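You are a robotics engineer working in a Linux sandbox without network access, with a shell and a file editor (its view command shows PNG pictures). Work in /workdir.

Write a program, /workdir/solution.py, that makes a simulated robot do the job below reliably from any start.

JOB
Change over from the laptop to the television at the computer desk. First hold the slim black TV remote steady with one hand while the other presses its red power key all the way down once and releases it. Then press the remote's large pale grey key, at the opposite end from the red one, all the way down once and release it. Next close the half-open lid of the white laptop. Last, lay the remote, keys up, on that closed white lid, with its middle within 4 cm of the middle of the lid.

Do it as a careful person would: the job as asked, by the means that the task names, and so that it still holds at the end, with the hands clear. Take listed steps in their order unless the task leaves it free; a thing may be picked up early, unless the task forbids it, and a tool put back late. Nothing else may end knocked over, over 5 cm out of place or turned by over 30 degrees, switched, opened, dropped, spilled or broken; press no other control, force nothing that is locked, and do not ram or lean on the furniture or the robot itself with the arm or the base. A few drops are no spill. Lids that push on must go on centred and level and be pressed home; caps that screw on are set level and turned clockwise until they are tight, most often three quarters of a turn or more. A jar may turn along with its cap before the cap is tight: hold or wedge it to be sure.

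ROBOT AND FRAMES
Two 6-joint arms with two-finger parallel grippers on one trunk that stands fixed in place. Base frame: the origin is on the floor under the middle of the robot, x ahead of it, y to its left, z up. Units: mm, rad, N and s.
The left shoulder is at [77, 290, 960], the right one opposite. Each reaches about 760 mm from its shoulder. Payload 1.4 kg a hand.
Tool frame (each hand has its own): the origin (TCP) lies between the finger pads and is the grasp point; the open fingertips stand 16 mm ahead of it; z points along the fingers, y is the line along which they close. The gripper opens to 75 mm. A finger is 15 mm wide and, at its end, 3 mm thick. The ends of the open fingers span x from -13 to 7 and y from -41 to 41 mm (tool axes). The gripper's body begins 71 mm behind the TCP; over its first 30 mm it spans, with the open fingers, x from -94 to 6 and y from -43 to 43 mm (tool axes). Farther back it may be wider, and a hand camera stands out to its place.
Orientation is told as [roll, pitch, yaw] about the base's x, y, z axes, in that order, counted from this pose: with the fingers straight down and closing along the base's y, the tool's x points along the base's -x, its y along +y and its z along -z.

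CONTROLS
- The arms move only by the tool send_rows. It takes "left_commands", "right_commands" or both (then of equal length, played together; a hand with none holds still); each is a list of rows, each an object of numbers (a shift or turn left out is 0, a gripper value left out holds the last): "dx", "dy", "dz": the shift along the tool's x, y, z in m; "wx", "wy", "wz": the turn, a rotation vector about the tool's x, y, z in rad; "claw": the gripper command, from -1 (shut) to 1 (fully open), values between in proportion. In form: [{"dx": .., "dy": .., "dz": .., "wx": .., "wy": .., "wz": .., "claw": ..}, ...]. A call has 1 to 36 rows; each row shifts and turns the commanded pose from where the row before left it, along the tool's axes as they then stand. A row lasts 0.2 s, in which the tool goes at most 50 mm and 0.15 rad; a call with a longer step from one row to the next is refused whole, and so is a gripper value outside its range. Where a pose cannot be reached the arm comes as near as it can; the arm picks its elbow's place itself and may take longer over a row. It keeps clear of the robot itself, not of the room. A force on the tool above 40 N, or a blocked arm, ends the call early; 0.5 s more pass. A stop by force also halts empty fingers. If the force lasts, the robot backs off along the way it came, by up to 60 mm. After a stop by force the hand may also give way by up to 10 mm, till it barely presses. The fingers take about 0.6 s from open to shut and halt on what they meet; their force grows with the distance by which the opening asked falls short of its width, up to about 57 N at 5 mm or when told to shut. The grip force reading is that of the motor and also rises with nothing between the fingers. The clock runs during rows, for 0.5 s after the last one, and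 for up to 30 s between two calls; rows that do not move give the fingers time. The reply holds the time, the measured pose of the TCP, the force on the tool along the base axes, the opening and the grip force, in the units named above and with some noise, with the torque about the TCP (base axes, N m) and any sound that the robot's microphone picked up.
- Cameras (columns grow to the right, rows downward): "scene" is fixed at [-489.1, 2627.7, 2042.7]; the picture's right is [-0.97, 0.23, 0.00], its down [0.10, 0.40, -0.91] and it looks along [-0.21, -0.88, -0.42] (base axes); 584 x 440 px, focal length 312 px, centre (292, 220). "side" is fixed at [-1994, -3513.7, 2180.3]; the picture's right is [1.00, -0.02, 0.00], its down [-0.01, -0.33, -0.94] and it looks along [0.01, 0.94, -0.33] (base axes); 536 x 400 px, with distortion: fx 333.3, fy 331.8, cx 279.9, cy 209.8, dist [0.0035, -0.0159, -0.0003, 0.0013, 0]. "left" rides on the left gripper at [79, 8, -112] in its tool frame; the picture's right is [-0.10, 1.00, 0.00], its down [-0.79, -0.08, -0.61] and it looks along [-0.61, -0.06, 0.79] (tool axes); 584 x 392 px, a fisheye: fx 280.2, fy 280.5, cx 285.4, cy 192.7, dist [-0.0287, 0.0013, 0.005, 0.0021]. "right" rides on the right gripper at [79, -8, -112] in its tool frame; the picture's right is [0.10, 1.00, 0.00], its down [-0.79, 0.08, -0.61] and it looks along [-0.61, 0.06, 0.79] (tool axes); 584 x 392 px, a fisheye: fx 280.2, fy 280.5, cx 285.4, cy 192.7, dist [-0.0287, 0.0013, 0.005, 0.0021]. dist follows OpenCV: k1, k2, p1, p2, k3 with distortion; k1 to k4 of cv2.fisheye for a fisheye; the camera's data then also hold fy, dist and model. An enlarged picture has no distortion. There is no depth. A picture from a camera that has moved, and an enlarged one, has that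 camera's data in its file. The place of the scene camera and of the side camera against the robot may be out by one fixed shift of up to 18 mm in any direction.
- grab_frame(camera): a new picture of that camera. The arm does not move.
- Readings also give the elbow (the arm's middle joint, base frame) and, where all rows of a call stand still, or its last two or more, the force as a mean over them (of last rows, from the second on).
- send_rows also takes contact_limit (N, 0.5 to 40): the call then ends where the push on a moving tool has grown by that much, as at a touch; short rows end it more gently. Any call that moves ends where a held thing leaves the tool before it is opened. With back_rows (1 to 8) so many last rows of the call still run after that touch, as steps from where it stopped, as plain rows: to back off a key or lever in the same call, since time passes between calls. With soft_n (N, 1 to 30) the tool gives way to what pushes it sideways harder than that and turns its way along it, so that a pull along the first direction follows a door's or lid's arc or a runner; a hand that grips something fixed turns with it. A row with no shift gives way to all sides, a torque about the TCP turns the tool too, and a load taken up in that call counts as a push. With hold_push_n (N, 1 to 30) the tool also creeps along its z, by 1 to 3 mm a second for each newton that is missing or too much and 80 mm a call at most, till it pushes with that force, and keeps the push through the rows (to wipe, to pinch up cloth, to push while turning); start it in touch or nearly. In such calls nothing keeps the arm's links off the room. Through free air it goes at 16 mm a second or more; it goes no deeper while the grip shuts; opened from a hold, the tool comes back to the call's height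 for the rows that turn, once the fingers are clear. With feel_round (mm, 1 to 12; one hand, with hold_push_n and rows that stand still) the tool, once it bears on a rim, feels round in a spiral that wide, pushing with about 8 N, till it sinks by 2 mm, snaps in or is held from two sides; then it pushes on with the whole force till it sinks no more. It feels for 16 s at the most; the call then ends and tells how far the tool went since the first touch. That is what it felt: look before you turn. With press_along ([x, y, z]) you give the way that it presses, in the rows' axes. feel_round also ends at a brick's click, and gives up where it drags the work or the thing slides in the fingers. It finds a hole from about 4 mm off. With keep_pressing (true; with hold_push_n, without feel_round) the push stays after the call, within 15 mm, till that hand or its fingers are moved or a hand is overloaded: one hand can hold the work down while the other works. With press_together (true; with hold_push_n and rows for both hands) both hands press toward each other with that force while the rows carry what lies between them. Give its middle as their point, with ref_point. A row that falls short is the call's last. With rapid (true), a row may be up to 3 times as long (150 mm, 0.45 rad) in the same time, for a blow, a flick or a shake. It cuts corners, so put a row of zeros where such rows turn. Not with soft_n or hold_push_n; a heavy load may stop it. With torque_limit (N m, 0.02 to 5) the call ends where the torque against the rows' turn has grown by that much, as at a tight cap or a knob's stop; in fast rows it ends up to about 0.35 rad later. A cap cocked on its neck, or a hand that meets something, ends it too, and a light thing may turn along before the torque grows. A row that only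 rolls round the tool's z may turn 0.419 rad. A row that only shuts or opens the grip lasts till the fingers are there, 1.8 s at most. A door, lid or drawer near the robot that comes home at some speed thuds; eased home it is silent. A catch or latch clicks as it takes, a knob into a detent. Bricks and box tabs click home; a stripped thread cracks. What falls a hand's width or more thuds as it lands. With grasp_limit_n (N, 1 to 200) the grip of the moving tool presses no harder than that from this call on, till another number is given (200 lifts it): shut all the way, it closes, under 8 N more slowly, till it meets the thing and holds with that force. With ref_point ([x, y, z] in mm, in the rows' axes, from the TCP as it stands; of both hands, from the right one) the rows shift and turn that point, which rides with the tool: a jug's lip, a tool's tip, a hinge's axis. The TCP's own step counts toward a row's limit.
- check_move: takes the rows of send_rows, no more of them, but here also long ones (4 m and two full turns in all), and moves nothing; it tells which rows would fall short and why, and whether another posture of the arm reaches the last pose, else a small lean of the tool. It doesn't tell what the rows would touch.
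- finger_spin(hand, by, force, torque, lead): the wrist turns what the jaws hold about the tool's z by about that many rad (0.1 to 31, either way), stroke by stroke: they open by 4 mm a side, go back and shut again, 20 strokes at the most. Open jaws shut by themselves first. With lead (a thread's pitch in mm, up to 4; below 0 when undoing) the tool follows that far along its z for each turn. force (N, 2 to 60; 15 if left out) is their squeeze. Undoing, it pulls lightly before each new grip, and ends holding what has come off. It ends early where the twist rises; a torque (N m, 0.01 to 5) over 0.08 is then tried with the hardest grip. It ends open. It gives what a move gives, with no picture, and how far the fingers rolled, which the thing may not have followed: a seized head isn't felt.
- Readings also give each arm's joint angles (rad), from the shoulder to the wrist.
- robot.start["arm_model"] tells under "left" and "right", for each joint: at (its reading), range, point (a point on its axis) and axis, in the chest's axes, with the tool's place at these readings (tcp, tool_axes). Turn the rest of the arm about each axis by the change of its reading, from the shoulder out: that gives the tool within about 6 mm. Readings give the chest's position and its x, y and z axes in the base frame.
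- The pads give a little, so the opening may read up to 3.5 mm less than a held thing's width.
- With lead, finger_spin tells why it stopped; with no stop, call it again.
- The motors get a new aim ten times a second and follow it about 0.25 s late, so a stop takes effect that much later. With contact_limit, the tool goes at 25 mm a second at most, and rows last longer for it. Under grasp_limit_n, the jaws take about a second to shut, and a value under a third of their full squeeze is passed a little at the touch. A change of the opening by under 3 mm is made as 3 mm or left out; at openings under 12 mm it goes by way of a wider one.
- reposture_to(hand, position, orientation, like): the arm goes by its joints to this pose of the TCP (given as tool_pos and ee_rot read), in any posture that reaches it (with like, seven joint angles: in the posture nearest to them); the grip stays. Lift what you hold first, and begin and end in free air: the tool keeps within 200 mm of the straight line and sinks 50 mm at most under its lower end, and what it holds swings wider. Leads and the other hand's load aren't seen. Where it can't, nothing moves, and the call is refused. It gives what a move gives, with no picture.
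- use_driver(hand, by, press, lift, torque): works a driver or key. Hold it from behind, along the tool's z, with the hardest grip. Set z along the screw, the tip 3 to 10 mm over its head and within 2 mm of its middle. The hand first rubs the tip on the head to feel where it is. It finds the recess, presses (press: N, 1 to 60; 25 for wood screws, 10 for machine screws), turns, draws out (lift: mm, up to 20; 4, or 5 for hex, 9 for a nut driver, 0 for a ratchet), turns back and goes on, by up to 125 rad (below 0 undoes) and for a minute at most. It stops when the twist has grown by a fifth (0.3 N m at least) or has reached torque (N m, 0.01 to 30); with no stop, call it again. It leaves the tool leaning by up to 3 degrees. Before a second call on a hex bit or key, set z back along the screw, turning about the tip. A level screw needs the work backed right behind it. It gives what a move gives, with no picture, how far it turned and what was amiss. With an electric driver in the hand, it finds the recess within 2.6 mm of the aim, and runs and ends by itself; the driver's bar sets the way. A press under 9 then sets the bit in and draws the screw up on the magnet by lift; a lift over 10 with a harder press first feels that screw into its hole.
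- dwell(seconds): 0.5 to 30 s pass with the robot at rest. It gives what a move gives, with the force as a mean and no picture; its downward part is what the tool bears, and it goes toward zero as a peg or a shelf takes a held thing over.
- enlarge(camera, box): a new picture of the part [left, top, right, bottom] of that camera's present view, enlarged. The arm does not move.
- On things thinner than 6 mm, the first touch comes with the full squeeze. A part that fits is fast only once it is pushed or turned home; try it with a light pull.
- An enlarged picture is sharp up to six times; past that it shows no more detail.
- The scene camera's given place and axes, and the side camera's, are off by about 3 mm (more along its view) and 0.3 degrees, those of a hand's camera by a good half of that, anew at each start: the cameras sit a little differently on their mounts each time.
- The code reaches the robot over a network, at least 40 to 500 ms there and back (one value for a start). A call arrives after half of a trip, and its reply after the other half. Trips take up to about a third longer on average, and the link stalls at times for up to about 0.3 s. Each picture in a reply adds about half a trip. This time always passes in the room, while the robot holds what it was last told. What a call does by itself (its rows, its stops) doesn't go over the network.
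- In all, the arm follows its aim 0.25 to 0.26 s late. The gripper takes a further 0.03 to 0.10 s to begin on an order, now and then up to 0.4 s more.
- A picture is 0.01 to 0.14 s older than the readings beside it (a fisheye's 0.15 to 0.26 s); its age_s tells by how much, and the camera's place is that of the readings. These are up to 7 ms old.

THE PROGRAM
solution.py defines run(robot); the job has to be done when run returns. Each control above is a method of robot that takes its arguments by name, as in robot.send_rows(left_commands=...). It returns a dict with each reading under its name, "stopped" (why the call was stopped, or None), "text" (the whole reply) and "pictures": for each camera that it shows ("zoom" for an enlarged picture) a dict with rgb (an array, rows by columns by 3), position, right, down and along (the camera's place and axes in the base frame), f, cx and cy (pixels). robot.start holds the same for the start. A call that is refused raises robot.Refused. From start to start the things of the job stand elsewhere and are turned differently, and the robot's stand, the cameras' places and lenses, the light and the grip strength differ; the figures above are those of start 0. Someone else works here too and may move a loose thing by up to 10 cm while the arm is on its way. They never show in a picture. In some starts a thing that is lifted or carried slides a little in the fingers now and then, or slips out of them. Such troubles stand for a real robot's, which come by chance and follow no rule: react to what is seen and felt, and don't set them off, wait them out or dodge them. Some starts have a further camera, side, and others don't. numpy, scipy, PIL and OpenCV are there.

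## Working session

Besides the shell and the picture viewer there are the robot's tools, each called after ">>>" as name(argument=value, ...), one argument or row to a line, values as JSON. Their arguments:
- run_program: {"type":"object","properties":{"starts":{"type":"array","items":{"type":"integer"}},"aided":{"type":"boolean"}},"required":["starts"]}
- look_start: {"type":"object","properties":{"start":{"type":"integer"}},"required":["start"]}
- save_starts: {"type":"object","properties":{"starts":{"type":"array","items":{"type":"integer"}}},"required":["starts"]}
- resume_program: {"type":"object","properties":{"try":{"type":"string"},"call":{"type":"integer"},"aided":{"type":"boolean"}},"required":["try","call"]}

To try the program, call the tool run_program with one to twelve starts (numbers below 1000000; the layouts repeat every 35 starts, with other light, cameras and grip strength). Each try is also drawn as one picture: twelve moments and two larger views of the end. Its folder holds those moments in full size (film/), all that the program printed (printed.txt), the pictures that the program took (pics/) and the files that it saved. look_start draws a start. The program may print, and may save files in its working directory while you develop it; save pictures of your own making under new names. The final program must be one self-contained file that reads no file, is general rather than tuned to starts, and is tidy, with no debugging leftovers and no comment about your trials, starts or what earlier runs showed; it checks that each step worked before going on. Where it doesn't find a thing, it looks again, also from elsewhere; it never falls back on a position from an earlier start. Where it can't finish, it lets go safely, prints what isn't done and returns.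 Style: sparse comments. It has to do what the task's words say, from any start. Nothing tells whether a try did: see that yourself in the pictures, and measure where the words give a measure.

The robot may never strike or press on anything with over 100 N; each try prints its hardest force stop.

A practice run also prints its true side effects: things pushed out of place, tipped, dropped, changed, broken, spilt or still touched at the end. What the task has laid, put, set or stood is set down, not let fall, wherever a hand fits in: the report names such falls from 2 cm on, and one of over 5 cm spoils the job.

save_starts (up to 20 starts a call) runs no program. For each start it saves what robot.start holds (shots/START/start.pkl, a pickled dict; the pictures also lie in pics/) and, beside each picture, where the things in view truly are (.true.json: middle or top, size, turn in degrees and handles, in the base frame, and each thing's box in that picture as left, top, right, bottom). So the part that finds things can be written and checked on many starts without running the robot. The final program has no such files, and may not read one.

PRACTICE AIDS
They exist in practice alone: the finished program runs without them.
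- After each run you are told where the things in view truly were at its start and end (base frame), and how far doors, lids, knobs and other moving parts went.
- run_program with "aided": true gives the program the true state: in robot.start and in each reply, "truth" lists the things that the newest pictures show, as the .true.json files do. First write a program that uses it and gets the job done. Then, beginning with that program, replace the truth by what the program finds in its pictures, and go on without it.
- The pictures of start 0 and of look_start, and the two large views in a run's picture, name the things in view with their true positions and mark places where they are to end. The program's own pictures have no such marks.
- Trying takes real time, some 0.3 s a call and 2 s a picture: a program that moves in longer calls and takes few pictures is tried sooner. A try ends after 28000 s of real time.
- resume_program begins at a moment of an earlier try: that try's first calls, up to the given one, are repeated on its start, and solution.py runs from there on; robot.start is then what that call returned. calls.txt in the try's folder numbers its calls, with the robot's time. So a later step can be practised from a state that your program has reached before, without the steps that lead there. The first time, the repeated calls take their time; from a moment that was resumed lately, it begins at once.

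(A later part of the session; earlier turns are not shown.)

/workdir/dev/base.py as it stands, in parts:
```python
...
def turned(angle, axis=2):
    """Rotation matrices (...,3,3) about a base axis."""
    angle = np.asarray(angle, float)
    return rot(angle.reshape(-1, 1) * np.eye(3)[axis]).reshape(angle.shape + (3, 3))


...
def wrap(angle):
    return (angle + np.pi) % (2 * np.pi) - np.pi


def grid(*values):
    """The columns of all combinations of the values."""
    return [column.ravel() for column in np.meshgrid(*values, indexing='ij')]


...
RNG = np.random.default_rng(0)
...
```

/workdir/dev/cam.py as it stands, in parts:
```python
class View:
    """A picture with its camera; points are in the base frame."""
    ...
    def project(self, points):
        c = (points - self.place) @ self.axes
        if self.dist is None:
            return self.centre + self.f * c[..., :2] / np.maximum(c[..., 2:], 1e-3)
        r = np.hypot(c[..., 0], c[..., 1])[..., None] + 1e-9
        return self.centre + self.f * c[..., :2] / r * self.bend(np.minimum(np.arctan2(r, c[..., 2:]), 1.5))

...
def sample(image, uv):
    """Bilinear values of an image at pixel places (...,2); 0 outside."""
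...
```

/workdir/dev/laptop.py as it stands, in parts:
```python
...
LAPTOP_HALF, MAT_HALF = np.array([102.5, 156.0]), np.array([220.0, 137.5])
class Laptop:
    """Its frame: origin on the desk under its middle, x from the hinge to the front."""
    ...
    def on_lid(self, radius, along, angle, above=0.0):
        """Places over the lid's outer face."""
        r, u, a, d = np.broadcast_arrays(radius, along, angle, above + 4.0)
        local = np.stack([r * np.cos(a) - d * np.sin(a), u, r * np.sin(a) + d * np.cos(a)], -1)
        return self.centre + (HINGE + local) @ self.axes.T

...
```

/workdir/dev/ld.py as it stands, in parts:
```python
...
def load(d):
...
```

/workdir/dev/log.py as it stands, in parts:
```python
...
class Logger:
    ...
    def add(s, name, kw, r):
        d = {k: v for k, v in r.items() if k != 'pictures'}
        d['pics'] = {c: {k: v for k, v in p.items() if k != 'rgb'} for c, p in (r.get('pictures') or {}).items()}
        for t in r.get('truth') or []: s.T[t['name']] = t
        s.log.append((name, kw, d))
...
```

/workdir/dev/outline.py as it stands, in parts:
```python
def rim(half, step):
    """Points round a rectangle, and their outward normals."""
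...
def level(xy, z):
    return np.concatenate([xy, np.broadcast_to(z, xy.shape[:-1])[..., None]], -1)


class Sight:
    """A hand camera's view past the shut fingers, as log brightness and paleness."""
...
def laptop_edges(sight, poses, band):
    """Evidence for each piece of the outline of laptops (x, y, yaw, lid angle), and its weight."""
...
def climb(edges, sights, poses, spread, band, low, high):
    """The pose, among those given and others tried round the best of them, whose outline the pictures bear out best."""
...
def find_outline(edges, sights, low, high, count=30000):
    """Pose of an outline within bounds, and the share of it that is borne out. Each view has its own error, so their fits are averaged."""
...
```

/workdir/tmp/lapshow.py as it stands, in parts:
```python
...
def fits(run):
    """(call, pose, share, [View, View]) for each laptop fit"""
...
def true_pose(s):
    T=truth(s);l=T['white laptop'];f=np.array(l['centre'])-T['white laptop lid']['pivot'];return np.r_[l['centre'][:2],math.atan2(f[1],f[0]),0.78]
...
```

View /workdir/tmp/m.png

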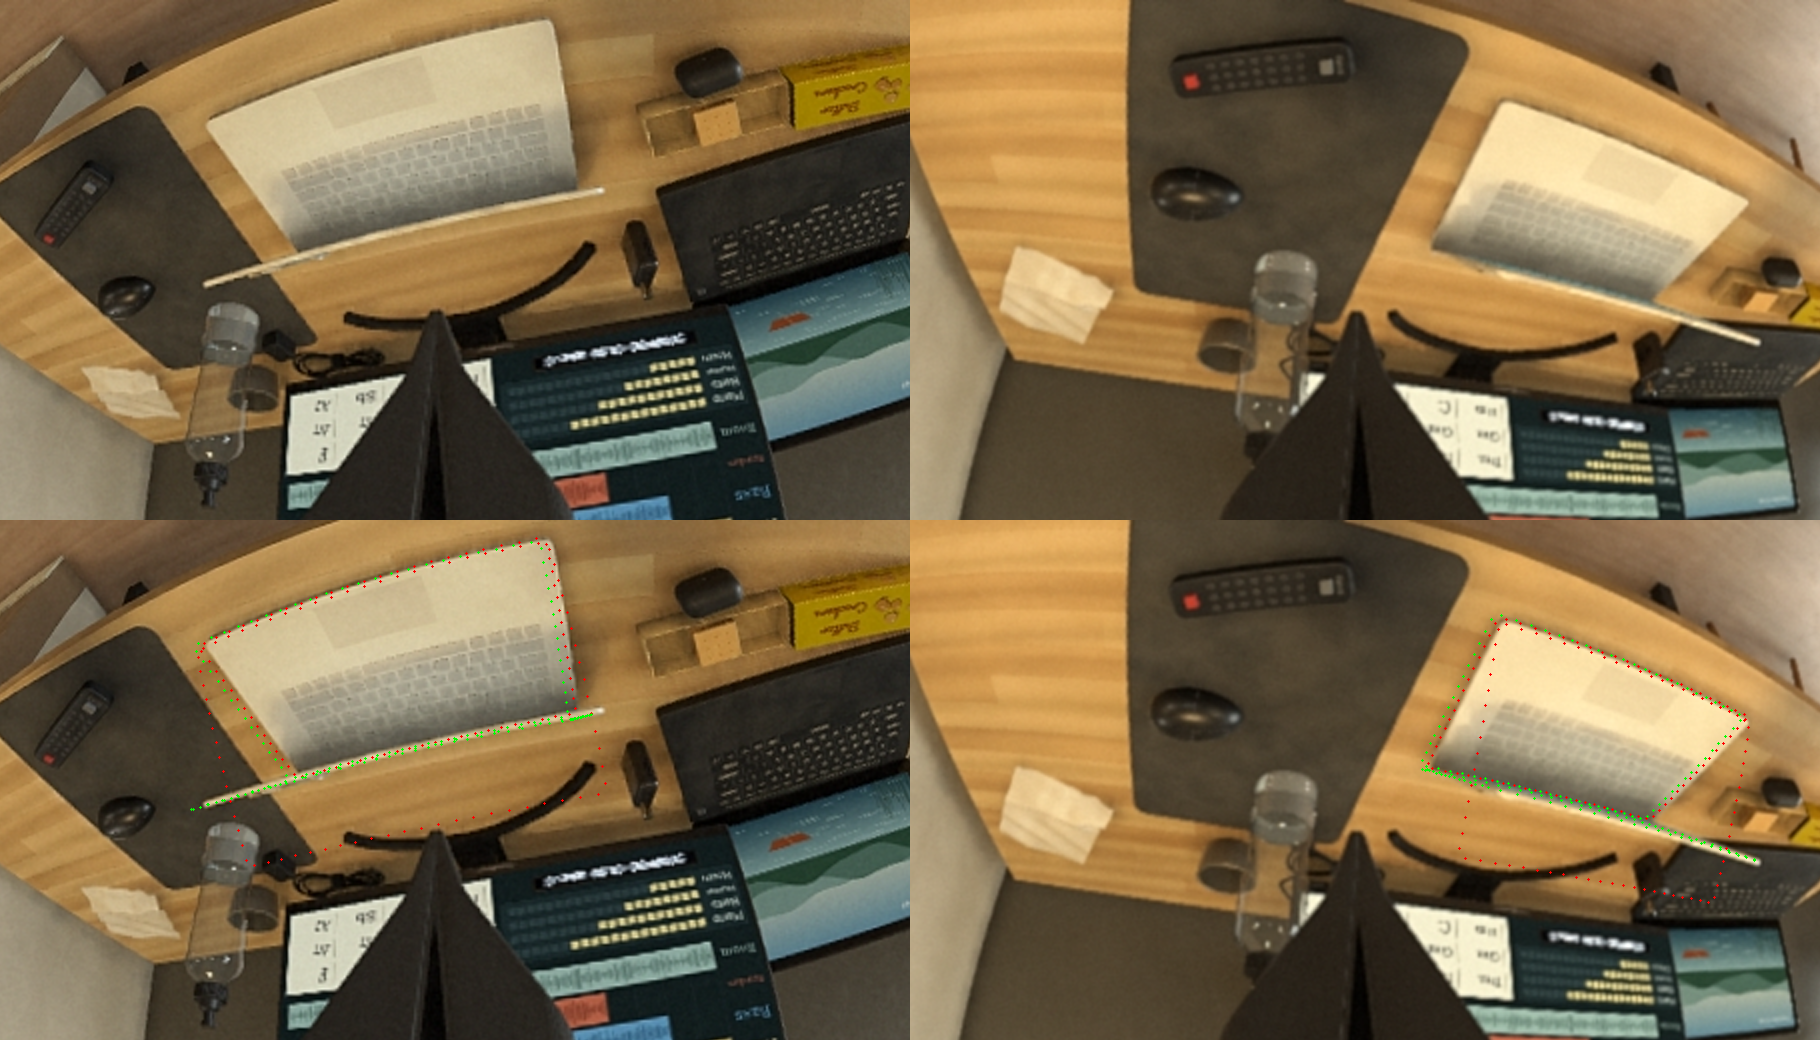

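```bash
cd /workdir; cat > tmp/lapset.py <<'EOF'
exec(open('/workdir/tmp/lapshow.py').read().split("if __name__")[0])
D=[]
for d in sorted(glob.glob('/workdir/runs/0[123]*')):
    run=d.split('/')[-1]
    if run<'019' or not os.path.exists(d+'/log.pkl'): continue
    try: F=fits(run)
    except Exception as e: print(run,e);continue
    s=int(run.split('start')[1])
    for k,(n,pose,share,vs) in enumerate(F):
        if run=='031_start103' and k>1: t=np.r_[506,102,-3.11,0.52]
        else: t=true_pose(s);t[3]=0.78 if k<2 and pose[3]>0.6 else 0
        D.append(dict(run=run,k=k,pose=pose,true=t,share=share,views=[dict(v.__dict__) for v in vs]))
pickle.dump(D,open('/workdir/tmp/lapset.pkl','wb'));print(len(D),sum(d['true'][3]>0 for d in D),len({d['run'].split('start')[1] for d in D}))
EOF
python3 tmp/lapset.py; cat > tmp/lapcol.py <<'EOF'
exec(open('/workdir/tmp/lapshow.py').read().split("if __name__")[0])
D=pickle.load(open('/workdir/tmp/lapset.pkl','rb'));seen=set()
def mk(d):
    v=View.__new__(View);v.__dict__.update(d);return v
for d in D:
    s=d['run'].split('start')[1]
    if d['true'][3]<0.7 or s in seen: continue
    seen.add(s);o=[]
    p=d['pose'] if abs(wrap(d['pose'][2]-d['true'][2]))<1 else d['true']
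    for v in d['views']:
        S=Sight(mk(v));lap=Laptop(*p);u,r=grid(np.linspace(-130,130,7),np.linspace(25,175,5))
        im=S.image;free=im[...,3]>0;bright=free&(im[...,0]>-0.7);ch=im[...,1]+im[...,2]
        wood=np.percentile(ch[bright],25)
        face=((S.view.place-lap.on_lid(100,0,lap.angle))@(lap.axes@turned(-lap.angle,1))[:,2])
        pts=lap.on_lid(r,u,lap.angle,-3) if face>40 else lap.centre+np.c_[r-100,u,0*u+10]@lap.axes.T
        a=sample(im,S.view.project(pts));a=a[a[:,3]>.99]
        ring,nr=rim(LAPTOP_HALF+25,30);b=sample(im,S.view.project(lap.centre+level(ring,0.)@lap.axes.T));b=b[(b[:,3]>.99)&(b[:,0]>-.8)]
        o.append('%s wood %.2f in %s light %s out %s'%('lid ' if face>40 else 'base',wood,np.percentile(a[:,1]+a[:,2]-wood,(10,50,90)),np.percentile(a[:,0],(10,50)),np.percentile(b[:,1]+b[:,2]-wood,(25,50))))
    print(s.rjust(3),' | '.join(o))
EOF
python3 tmp/lapcol.py
```

```text
205 113 49
 36 lid  wood -0.77 in [0.49 0.53 0.59] light [-0.1  -0.02] out [-0.1  -0.02] | base wood -0.83 in [0.38 0.47 0.55] light [-0.96 -0.45] out [0.02 0.25]
 38 base wood -0.79 in [0.47 0.56 0.61] light [-0.58 -0.1 ] out [-0.02  0.05] | lid  wood -0.79 in [0.31 0.36 0.37] light [0.05 0.11] out [-0.05  0.  ]
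 41 lid  wood -0.81 in [0.44 0.47 0.48] light [-0.04  0.01] out [-0.02  0.43] | lid  wood -0.86 in [0.49 0.53 0.6 ] light [0.07 0.17] out [0.01 0.05]
 44 lid  wood -0.74 in [0.41 0.43 0.44] light [0.03 0.07] out [-0.04  0.04] | base wood -0.85 in [0.44 0.59 0.68] light [-0.64 -0.22] out [0.05 0.18]
 49 lid  wood -0.81 in [0.27 0.32 0.34] light [-0.05 -0.01] out [-0.07 -0.03] | lid  wood -0.82 in [0.26 0.34 0.39] light [-0.06 -0.02] out [-0.01  0.31]
 68 base wood -0.81 in [0.57 0.62 0.67] light [-0.42  0.04] out [-0.02  0.06] | base wood -0.80 in [0.53 0.57 0.64] light [-0.45  0.03] out [0.01 0.07]
 12 lid  wood -0.84 in [0.54 0.58 0.61] light [0.18 0.22] out [-0.07  0.05] | lid  wood -0.89 in [0.58 0.61 0.64] light [0.28 0.38] out [-0.06 -0.01]
 13 lid  wood -0.76 in [0.49 0.55 0.59] light [-0.02  0.01] out [-0.    0.15] | lid  wood -0.81 in [0.46 0.52 0.55] light [0.02 0.05] out [0.01 0.07]
 27 lid  wood -0.84 in [0.46 0.48 0.53] light [-0.02  0.06] out [-0.1  -0.07] | base wood -0.75 in [0.36 0.41 0.5 ] light [-1.21 -0.53] out [-0.03  0.3 ]
  8 lid  wood -0.79 in [0.36 0.42 0.45] light [-0.1  -0.01] out [-0.09  0.36] | lid  wood -0.80 in [0.5  0.58 0.63] light [0.1  0.18] out [0.02 0.07]
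 50 lid  wood -0.78 in [0.34 0.37 0.38] light [-0.02  0.01] out [0.03 0.36] | lid  wood -0.79 in [0.39 0.4  0.43] light [0.07 0.1 ] out [-0.    0.36]
 70 base wood -0.81 in [0.48 0.6  0.65] light [-0.51 -0.03] out [-0.05 -0.01] | base wood -0.80 in [0.47 0.56 0.62] light [-0.58 -0.01] out [0.03 0.25]
 72 base wood -0.64 in [0.49 0.52 0.56] light [-0.43  0.04] out [-0.04  0.01] | base wood -0.73 in [0.44 0.49 0.55] light [-0.61 -0.05] out [-0.02  0.03]
 76 lid  wood -0.78 in [0.47 0.5  0.53] light [-0.06  0.01] out [0.02 0.46] | lid  wood -0.78 in [0.45 0.49 0.55] light [0.04 0.13] out [-0.01  0.05]
 78 lid  wood -0.66 in [0.32 0.37 0.41] light [-0.1 -0. ] out [-0.12  0.32] | lid  wood -0.87 in [0.43 0.48 0.52] light [0.02 0.16] out [0.04 0.17]
 79 lid  wood -0.73 in [0.49 0.56 0.58] light [0.07 0.12] out [-0.05  0.01] | base wood -0.74 in [0.36 0.43 0.5 ] light [-1.09 -0.41] out [-0.01  0.17]
 84 lid  wood -0.66 in [0.05 0.09 0.1 ] light [-0.36 -0.3 ] out [-0.25 -0.19] | lid  wood -0.84 in [0.19 0.24 0.26] light [-0.23 -0.16] out [-0.06  0.23]
 71 lid  wood -0.76 in [0.4  0.48 0.56] light [-0.19 -0.03] out [-0.1  -0.02] | base wood -0.83 in [0.44 0.49 0.53] light [-0.99 -0.46] out [0.04 0.22]
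 73 base wood -0.90 in [0.53 0.61 0.64] light [-0.53 -0.06] out [-0.05  0.1 ] | lid  wood -0.85 in [0.29 0.36 0.38] light [-0.05  0.03] out [-0.06  0.01]
 74 base wood -0.70 in [0.44 0.52 0.6 ] light [-0.54 -0.01] out [-0.03  0.02] | base wood -0.78 in [0.47 0.52 0.59] light [-0.59 -0.04] out [0.02 0.07]
 75 lid  wood -0.93 in [0.59 0.61 0.61] light [0.17 0.22] out [-0.02  0.03] | base wood -0.76 in [0.38 0.42 0.53] light [-0.81 -0.21] out [-0.   0.1]
 77 base wood -0.81 in [0.5  0.6  0.68] light [-0.43  0.  ] out [-0.04  0.01] | lid  wood -0.82 in [0.29 0.33 0.36] light [0.06 0.12] out [-0.06 -0.  ]
 80 lid  wood -0.86 in [0.57 0.61 0.61] light [0.08 0.16] out [-0.02  0.03] | base wood -0.85 in [0.38 0.45 0.56] light [-1.23 -0.37] out [-0.05  0.22]
 82 lid  wood -0.75 in [0.51 0.56 0.58] light [0.19 0.25] out [-0.06  0.03] | lid  wood -0.79 in [0.57 0.65 0.72] light [0.2  0.32] out [-0.05 -0.02]
 86 lid  wood -0.66 in [0.05 0.09 0.11] light [-0.3  -0.24] out [-0.27 -0.16] | lid  wood -0.57 in [0.05 0.09 0.11] light [-0.18 -0.11] out [-0.23  0.09]
121 lid  wood -0.58 in [-0.03  0.01  0.02] light [-0.57 -0.48] out [-0.37 -0.25] | lid  wood -0.59 in [-0.01  0.05  0.06] light [-0.35 -0.28] out [-0.29  0.04]
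 81 lid  wood -0.76 in [0.38 0.45 0.47] light [-0.05  0.04] out [-0.01  0.05] | lid  wood -0.78 in [0.4  0.42 0.44] light [-0.01  0.05] out [-0.01  0.08]
 83 lid  wood -1.01 in [0.48 0.52 0.55] light [-0.05  0.01] out [-0.    0.09] | lid  wood -0.81 in [0.43 0.47 0.49] light [0.02 0.09] out [0.02 0.07]
 85 lid  wood -0.84 in [0.38 0.43 0.45] light [-0.03  0.01] out [0.06 0.42] | lid  wood -0.80 in [0.39 0.42 0.44] light [0.1  0.14] out [0.03 0.36]
 87 lid  wood -0.88 in [0.56 0.61 0.62] light [0.07 0.14] out [-0.05  0.  ] | base wood -0.84 in [0.35 0.44 0.52] light [-1.04 -0.18] out [-0.06 -0.01]
 88 lid  wood -0.79 in [0.35 0.4  0.41] light [-0.04  0.01] out [0.02 0.39] | lid  wood -0.85 in [0.38 0.4  0.44] light [0.01 0.05] out [0.02 0.35]
 89 base wood -0.83 in [0.54 0.6  0.68] light [-0.47  0.07] out [-0.01  0.04] | base wood -0.86 in [0.48 0.53 0.62] light [-0.67  0.03] out [0.04 0.09]
 90 lid  wood -0.54 in [0.01 0.05 0.07] light [-0.32 -0.27] out [-0.29 -0.16] | lid  wood -0.67 in [0.12 0.16 0.19] light [-0.22 -0.15] out [-0.13  0.15]
 91 base wood -0.76 in [0.46 0.55 0.58] light [-0.48 -0.01] out [-0.01  0.08] | lid  wood -0.80 in [0.22 0.24 0.28] light [-0.13 -0.1 ] out [0.02 0.08]
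 92 lid  wood -0.75 in [0.67 0.74 0.75] light [-0.  0.] out [-0.11 -0.05] | base wood -0.82 in [0.36 0.46 0.52] light [-1.13 -0.55] out [0.08 0.31]
 93 base wood -0.89 in [0.48 0.56 0.63] light [-0.5   0.05] out [0.   0.06] | base wood -0.81 in [0.45 0.52 0.59] light [-0.49  0.06] out [0.01 0.05]
 94 lid  wood -0.89 in [0.5  0.56 0.61] light [0.01 0.07] out [-0.06  0.  ] | base wood -0.90 in [0.36 0.44 0.5 ] light [-1.11 -0.15] out [-0.03  0.08]
100 lid  wood -0.84 in [0.42 0.47 0.51] light [-0.03  0.01] out [-0.01  0.1 ] | lid  wood -0.79 in [0.45 0.51 0.55] light [0.07 0.12] out [-0.03  0.05]
101 base wood -0.85 in [0.55 0.62 0.64] light [-0.4   0.03] out [-0.03  0.07] | base wood -0.82 in [0.47 0.54 0.61] light [-0.49  0.01] out [0.02 0.07]
102 lid  wood -0.84 in [0.4  0.48 0.53] light [-0.09  0.01] out [0.01 0.47] | lid  wood -0.82 in [0.41 0.44 0.47] light [-0.02  0.04] out [0.01 0.41]
103 base wood -0.81 in [0.5  0.6  0.65] light [-0.47  0.04] out [-0.    0.05] | base wood -0.87 in [0.54 0.59 0.63] light [-0.5   0.04] out [0.05 0.12]
104 lid  wood -0.83 in [0.43 0.46 0.48] light [-0.03  0.01] out [0.03 0.14] | lid  wood -0.84 in [0.44 0.49 0.51] light [0.03 0.08] out [0.01 0.05]
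108 base wood -0.80 in [0.51 0.59 0.63] light [-0.6  -0.12] out [-0.01  0.08] | lid  wood -0.81 in [0.28 0.36 0.38] light [-0.02  0.04] out [-0.07 -0.  ]
117 lid  wood -0.93 in [0.48 0.53 0.55] light [0.06 0.11] out [0.   0.06] | lid  wood -0.78 in [0.42 0.47 0.49] light [0.21 0.28] out [-0.06  0.01]
126 base wood -0.77 in [0.59 0.65 0.68] light [-0.47 -0.02] out [0.01 0.13] | lid  wood -0.84 in [0.28 0.31 0.35] light [-0.02  0.03] out [-0.03  0.03]
 95 base wood -0.90 in [0.49 0.61 0.65] light [-0.42  0.02] out [0.   0.19] | lid  wood -0.86 in [0.22 0.29 0.36] light [-0.14 -0.1 ] out [-0.06  0.05]
 96 lid  wood -0.79 in [0.37 0.57 0.59] light [-0.13  0.1 ] out [-0.11 -0.05] | base wood -0.84 in [0.37 0.46 0.53] light [-1.05 -0.27] out [-0.    0.05]
 98 base wood -0.78 in [0.55 0.6  0.63] light [-0.46 -0.  ] out [0.   0.03] | base wood -0.72 in [0.55 0.59 0.63] light [-0.36  0.05] out [0.   0.02]
 99 base wood -0.78 in [0.54 0.57 0.62] light [-0.4   0.01] out [-0.05  0.01] | base wood -0.88 in [0.48 0.53 0.58] light [-0.52  0.03] out [-0.02  0.04]
```

```bash
cd /workdir && cat > tmp/lapeval.py <<'EOF'
import time
exec(open('/workdir/tmp/lapshow.py').read().split("if __name__")[0])
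D=pickle.load(open('/workdir/tmp/lapset.pkl','rb'))
def mk(d):
    v=View.__new__(View);v.__dict__.update(d);return v
if os.environ.get('OUT'): exec(open(os.environ['OUT']).read())
mode,part=sys.argv[1],int(sys.argv[2]);seen=set();res=[]
def worth(S,p,band=11.): return sum(((e-.3)*w).sum() for e,w in (laptop_edges(s,p[None],band) for s in S))
sel=[]
for d in D:
    key=d['run'].split('start')[1],d['true'][3]
    if key in seen and d['run']!='031_start103' or (d['true'][3]>0)!=(mode=='open'): continue
    seen.add(key);sel.append(d)
for d in sel[part::2]:
    S=[Sight(mk(v)) for v in d['views']];t=d['true'];a=(0,0) if t[3]==0 else (.72,.88) if t[3]>.7 else (.3,1.2)
    low,high=np.array([300,-250,-np.pi,a[0]]),np.array([760,420,np.pi,a[1]])
    if t[3]==0: low[:3],high[:3]=t[:3]-(130,130,.6),t[:3]+(130,130,.6)
    pose,share=find_outline(laptop_edges,S,low,high)
    sp=np.array([14,14,.08,.08]);near=climb(laptop_edges,S,t[None],sp,11.,np.r_[t[:3]-(30,30,.2),a[0]],np.r_[t[:3]+(30,30,.2),a[1]])
    low[2],high[2]=t[2]+.5,t[2]+(2*np.pi if t[3] else np.pi)-.5
    far=climb(laptop_edges,S,RNG.uniform(low,high,(15000,4)),sp,11.,low,high)
    res.append((worth(S,near),worth(S,far),np.linalg.norm((pose-t)[:2]),np.degrees(abs(wrap(pose[2]-t[2]))),share*100,np.degrees(pose[3]-t[3]),d['run'][4:]+'/%d'%d['k']))
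pickle.dump(res,open('/workdir/tmp/le%d.pkl'%part,'wb'))
EOF
cat > tmp/le.sh <<'EOF'
cd /workdir; export OMP_NUM_THREADS=1; python3 tmp/lapeval.py $1 0 & python3 tmp/lapeval.py $1 1; wait
python3 - <<'E'
import pickle,numpy as np
R=sum((pickle.load(open('/workdir/tmp/le%d.pkl'%i,'rb')) for i in (0,1)),[]);A=np.array([r[:6] for r in R])
print(len(R),'err med %.1f p90 %.1f max %.1f | yaw p90 %.1f max %.1f | share min %.0f p10 %.0f med %.0f'%(*np.percentile(A[:,2],(50,90,100)),*np.percentile(A[:,3],(90,100)),*np.percentile(A[:,4],(0,10,50))))
for r in sorted(R,key=lambda r:r[0]-r[1])[:9]: print('  near %.1f far %.1f err %.0f yaw %.0f share %.0f angle %.0f %s'%r)
E
EOF
time bash tmp/le.sh open
```

```text
54 err med 7.5 p90 13.3 max 15.1 | yaw p90 2.0 max 179.4 | share min 62 p10 69 med 82
  near 28.8 far 28.6 err 8 yaw 178 share 69 angle -0 start103/0
  near 29.6 far 28.5 err 14 yaw 1 share 66 angle -2 start103/1
  near 31.2 far 29.3 err 3 yaw 179 share 70 angle 5 start68/0
  near 32.4 far 28.3 err 7 yaw 0 share 78 angle 2 start89/0
  near 29.9 far 25.3 err 9 yaw 1 share 62 angle -2 start98/0
  near 35.6 far 31.0 err 12 yaw 1 share 72 angle 7 start103/4
  near 33.9 far 29.0 err 4 yaw 1 share 74 angle -1 start70/0
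  near 33.9 far 29.0 err 7 yaw 1 share 80 angle -0 start44/0
  near 33.9 far 28.8 err 11 yaw 2 share 75 angle 1 start99/0
real	1m6.117s
user	1m54.568s
sys	0m15.056s
```

```bash
cd /workdir && wc -l dev/*.py && cat dev/outline.py
```

```text
    31 dev/aided.py
     3 dev/all.py
    30 dev/audit.py
   170 dev/base.py
    10 dev/body.py
    14 dev/calls.py
    58 dev/cam.py
    15 dev/creep.py
    19 dev/creep2.py
    13 dev/creep3.py
    20 dev/creep4.py
    34 dev/e1.py
    46 dev/e10.py
    50 dev/e11.py
    41 dev/e12.py
    42 dev/e13.py
    39 dev/e14.py
    56 dev/e15.py
    61 dev/e16.py
    18 dev/e2.py
    55 dev/e3.py
    15 dev/e4.py
    47 dev/e5.py
    31 dev/e6.py
    28 dev/e7.py
    27 dev/e8.py
    38 dev/e9.py
   579 dev/job.py
    30 dev/laptop.py
    19 dev/layouts.py
    15 dev/ld.py
    28 dev/log.py
    91 dev/mock.py
    12 dev/mont.py
    96 dev/outline.py
   117 dev/remote.py
    24 dev/rep.py
   239 dev/rig.py
    16 dev/show.py
    12 dev/views.py
    13 dev/vis.py
  2302 total


def rim(half, step):
    """Points round a rectangle, and their outward normals."""
    points, normals = [], []
    for axis, side in zip(*grid((0, 1), (-1, 1))):
        count = round(2 * half[1 - axis] / step)
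        along = (np.arange(count) + 0.5) / count * 2 - 1
        points.append(np.roll(np.c_[0 * along + side, along], axis, 1) * half)
        normals.append(np.roll(np.c_[0 * along + side, 0 * along], axis, 1))
    return np.concatenate(points), np.concatenate(normals)


def level(xy, z):
    return np.concatenate([xy, np.broadcast_to(z, xy.shape[:-1])[..., None]], -1)


class Sight:
    """A hand camera's view past the shut fingers, as log brightness and paleness."""

    def __init__(self, view):
        self.view, free = view, past_fingers(np.dstack(np.indices(view.rgb.shape[:2])[::-1]))
        colour = np.log(cv2.GaussianBlur(view.rgb.astype(np.float32), (0, 0), 0.7) + 4)
        red, green, blue = np.moveaxis(colour, -1, 0)
        self.image = np.dstack([green - np.percentile(green[free], 90), green - red, blue - green, free]).astype(np.float32)

    def across(self, poses, inner, outer):
        """Brightness inside an outline at poses (x, y, yaw), the steps in brightness and colour over it, and where it is seen."""
        a, b = (sample(self.image, self.view.project(points @ np.swapaxes(turned(poses[:, 2]), 1, 2) + level(poses[:, None, :2], DESK)))
                for points in (inner, outer))
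        return (a[..., 0], *np.moveaxis(a - b, -1, 0)[:3], np.minimum(a[..., 3], b[..., 3]) > 0.99)


def laptop_edges(sight, poses, band):
    """Evidence for each piece of the outline of laptops (x, y, yaw, lid angle), and its weight."""
    points, normals = rim(LAPTOP_HALF, 52)
    tilt = turned(-poses[:, 3], 1)
    inner, outer = (np.concatenate([np.tile(level(xy, 6.0), (len(poses), 1, 1)),
                                    HINGE + level(xy + (LID_LENGTH / 2, 0), 1.0) @ np.swapaxes(tilt, 1, 2)], 1)
                    for xy in (points - band * normals, points + band * normals))
    light, brighter, greener, bluer, seen = sight.across(poses, inner, outer)
    eye = (sight.view.place - level(poses[:, None, :2], DESK)) @ turned(poses[:, 2])
    for a, b in ((eye - 6 * UP, outer - 6 * UP), ((eye - HINGE) @ tilt - (LID_LENGTH / 2, 0, 0), (outer - HINGE) @ tilt - (LID_LENGTH / 2, 0, 0))):
        reach = a[..., 2:] / (a[..., 2:] - b[..., 2:] + 1e-6)
        seen &= (np.abs(a + reach * (b - a))[..., :2] > LAPTOP_HALF).any(-1) | (reach[..., 0] < 0)
    edge = np.clip(np.maximum(np.minimum(greener / 0.08, 0.5 + bluer / 0.2), brighter / 0.4), 0, 1) * np.clip(light / 0.3 + 3.5, 0, 1)
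    return edge, seen * np.minimum(0.5 + poses[:, 3:], 1)


def mat_edges(sight, poses, band):
    points, normals = rim(MAT_HALF, 45)
    _, brighter, greener, bluer, seen = sight.across(poses, level(points - band * normals, 2.0), level(points + band * normals, 2.0))
    return np.clip(np.minimum(-brighter / 0.5, bluer / 0.15), 0, 1), seen


def mouse_box(sight, mat, remote_box):
    """A box round the largest compact dark thing on the mat other than the remote, or None. Shadows are less dark."""
    centre, axes = mat
    local = level(np.dstack(np.meshgrid(np.arange(-206, 90, 2.0), np.arange(-130, 131, 2.0))), 16.0)
    points = centre + local @ axes.T
    light, _, _, seen = np.moveaxis(sample(sight.image, sight.view.project(points)), -1, 0)
    usable = (seen > 0.99) & (box_distance(points, remote_box) > 14)
    shade = usable * (cv2.blur(light * usable, (71, 71)) / (cv2.blur(np.float32(usable), (71, 71)) + 1e-6) - light)
    dark = cv2.morphologyEx(np.uint8(shade > 0.26), cv2.MORPH_OPEN, np.ones((2, 2)))
    count, labels = cv2.connectedComponents(cv2.morphologyEx(dark, cv2.MORPH_CLOSE, np.ones((11, 11))))
    for blob in sorted((labels == i for i in range(1, count)), key=lambda blob: -(shade[blob] > 0.6).sum()):
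        low, high = local[blob].min(0), local[blob].max(0)
        if shade[blob].max() > 0.6 and (np.abs((high - low)[:2] - 90) < 45).all():
            return centre + axes @ (low + high) / 2, axes, (high - low) / 2 + (0, 0, 20)
    return None


def climb(edges, sights, poses, spread, band, low, high):
    """The pose, among those given and others tried round the best of them, whose outline the pictures bear out best."""
    for step in range(9):
        poses = np.clip(poses, low, high)
        worth = np.concatenate([sum(((edge - 0.3) * weight).sum(1) for edge, weight in (edges(sight, part, band) for sight in sights))
                                for part in np.array_split(poses, 1 + len(poses) // 4000)])
        best = poses[np.argsort(-worth)[:max(150 >> step, 10)]]
        poses = np.r_[best, best[RNG.integers(len(best), size=900)] + RNG.normal(size=(900, len(spread))) * spread * 0.75 ** step]
    return best[0]


def find_outline(edges, sights, low, high, count=30000):
    """Pose of an outline within bounds, and the share of it that is borne out. Each view has its own error, so their fits are averaged."""
    spread = np.array([14.0, 14.0, 0.08, 0.08])[:len(low)]
    wide = np.where(np.arange(len(low)) == 2, 0.3, 0)
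    bounds = low - wide, high + wide
    rough = climb(edges, sights, RNG.uniform(low, high, (count, len(low))), spread, 11.0, *bounds)
    fits, weights, shares = [], [], []
    for sight in sights:
        fits.append(climb(edges, [sight], rough[None], spread / 2, 5.0, np.maximum(bounds[0], rough - 2 * spread), np.minimum(bounds[1], rough + 2 * spread)))
        edge, weight = edges(sight, fits[-1][None], 5.0)
        weights.append((edge * weight).sum() ** 2 + 1e-6)
        shares.append((edge * weight).sum() / (weight.sum() + 2))
    return np.average(fits, 0, weights), np.average(shares, 0, weights)
```

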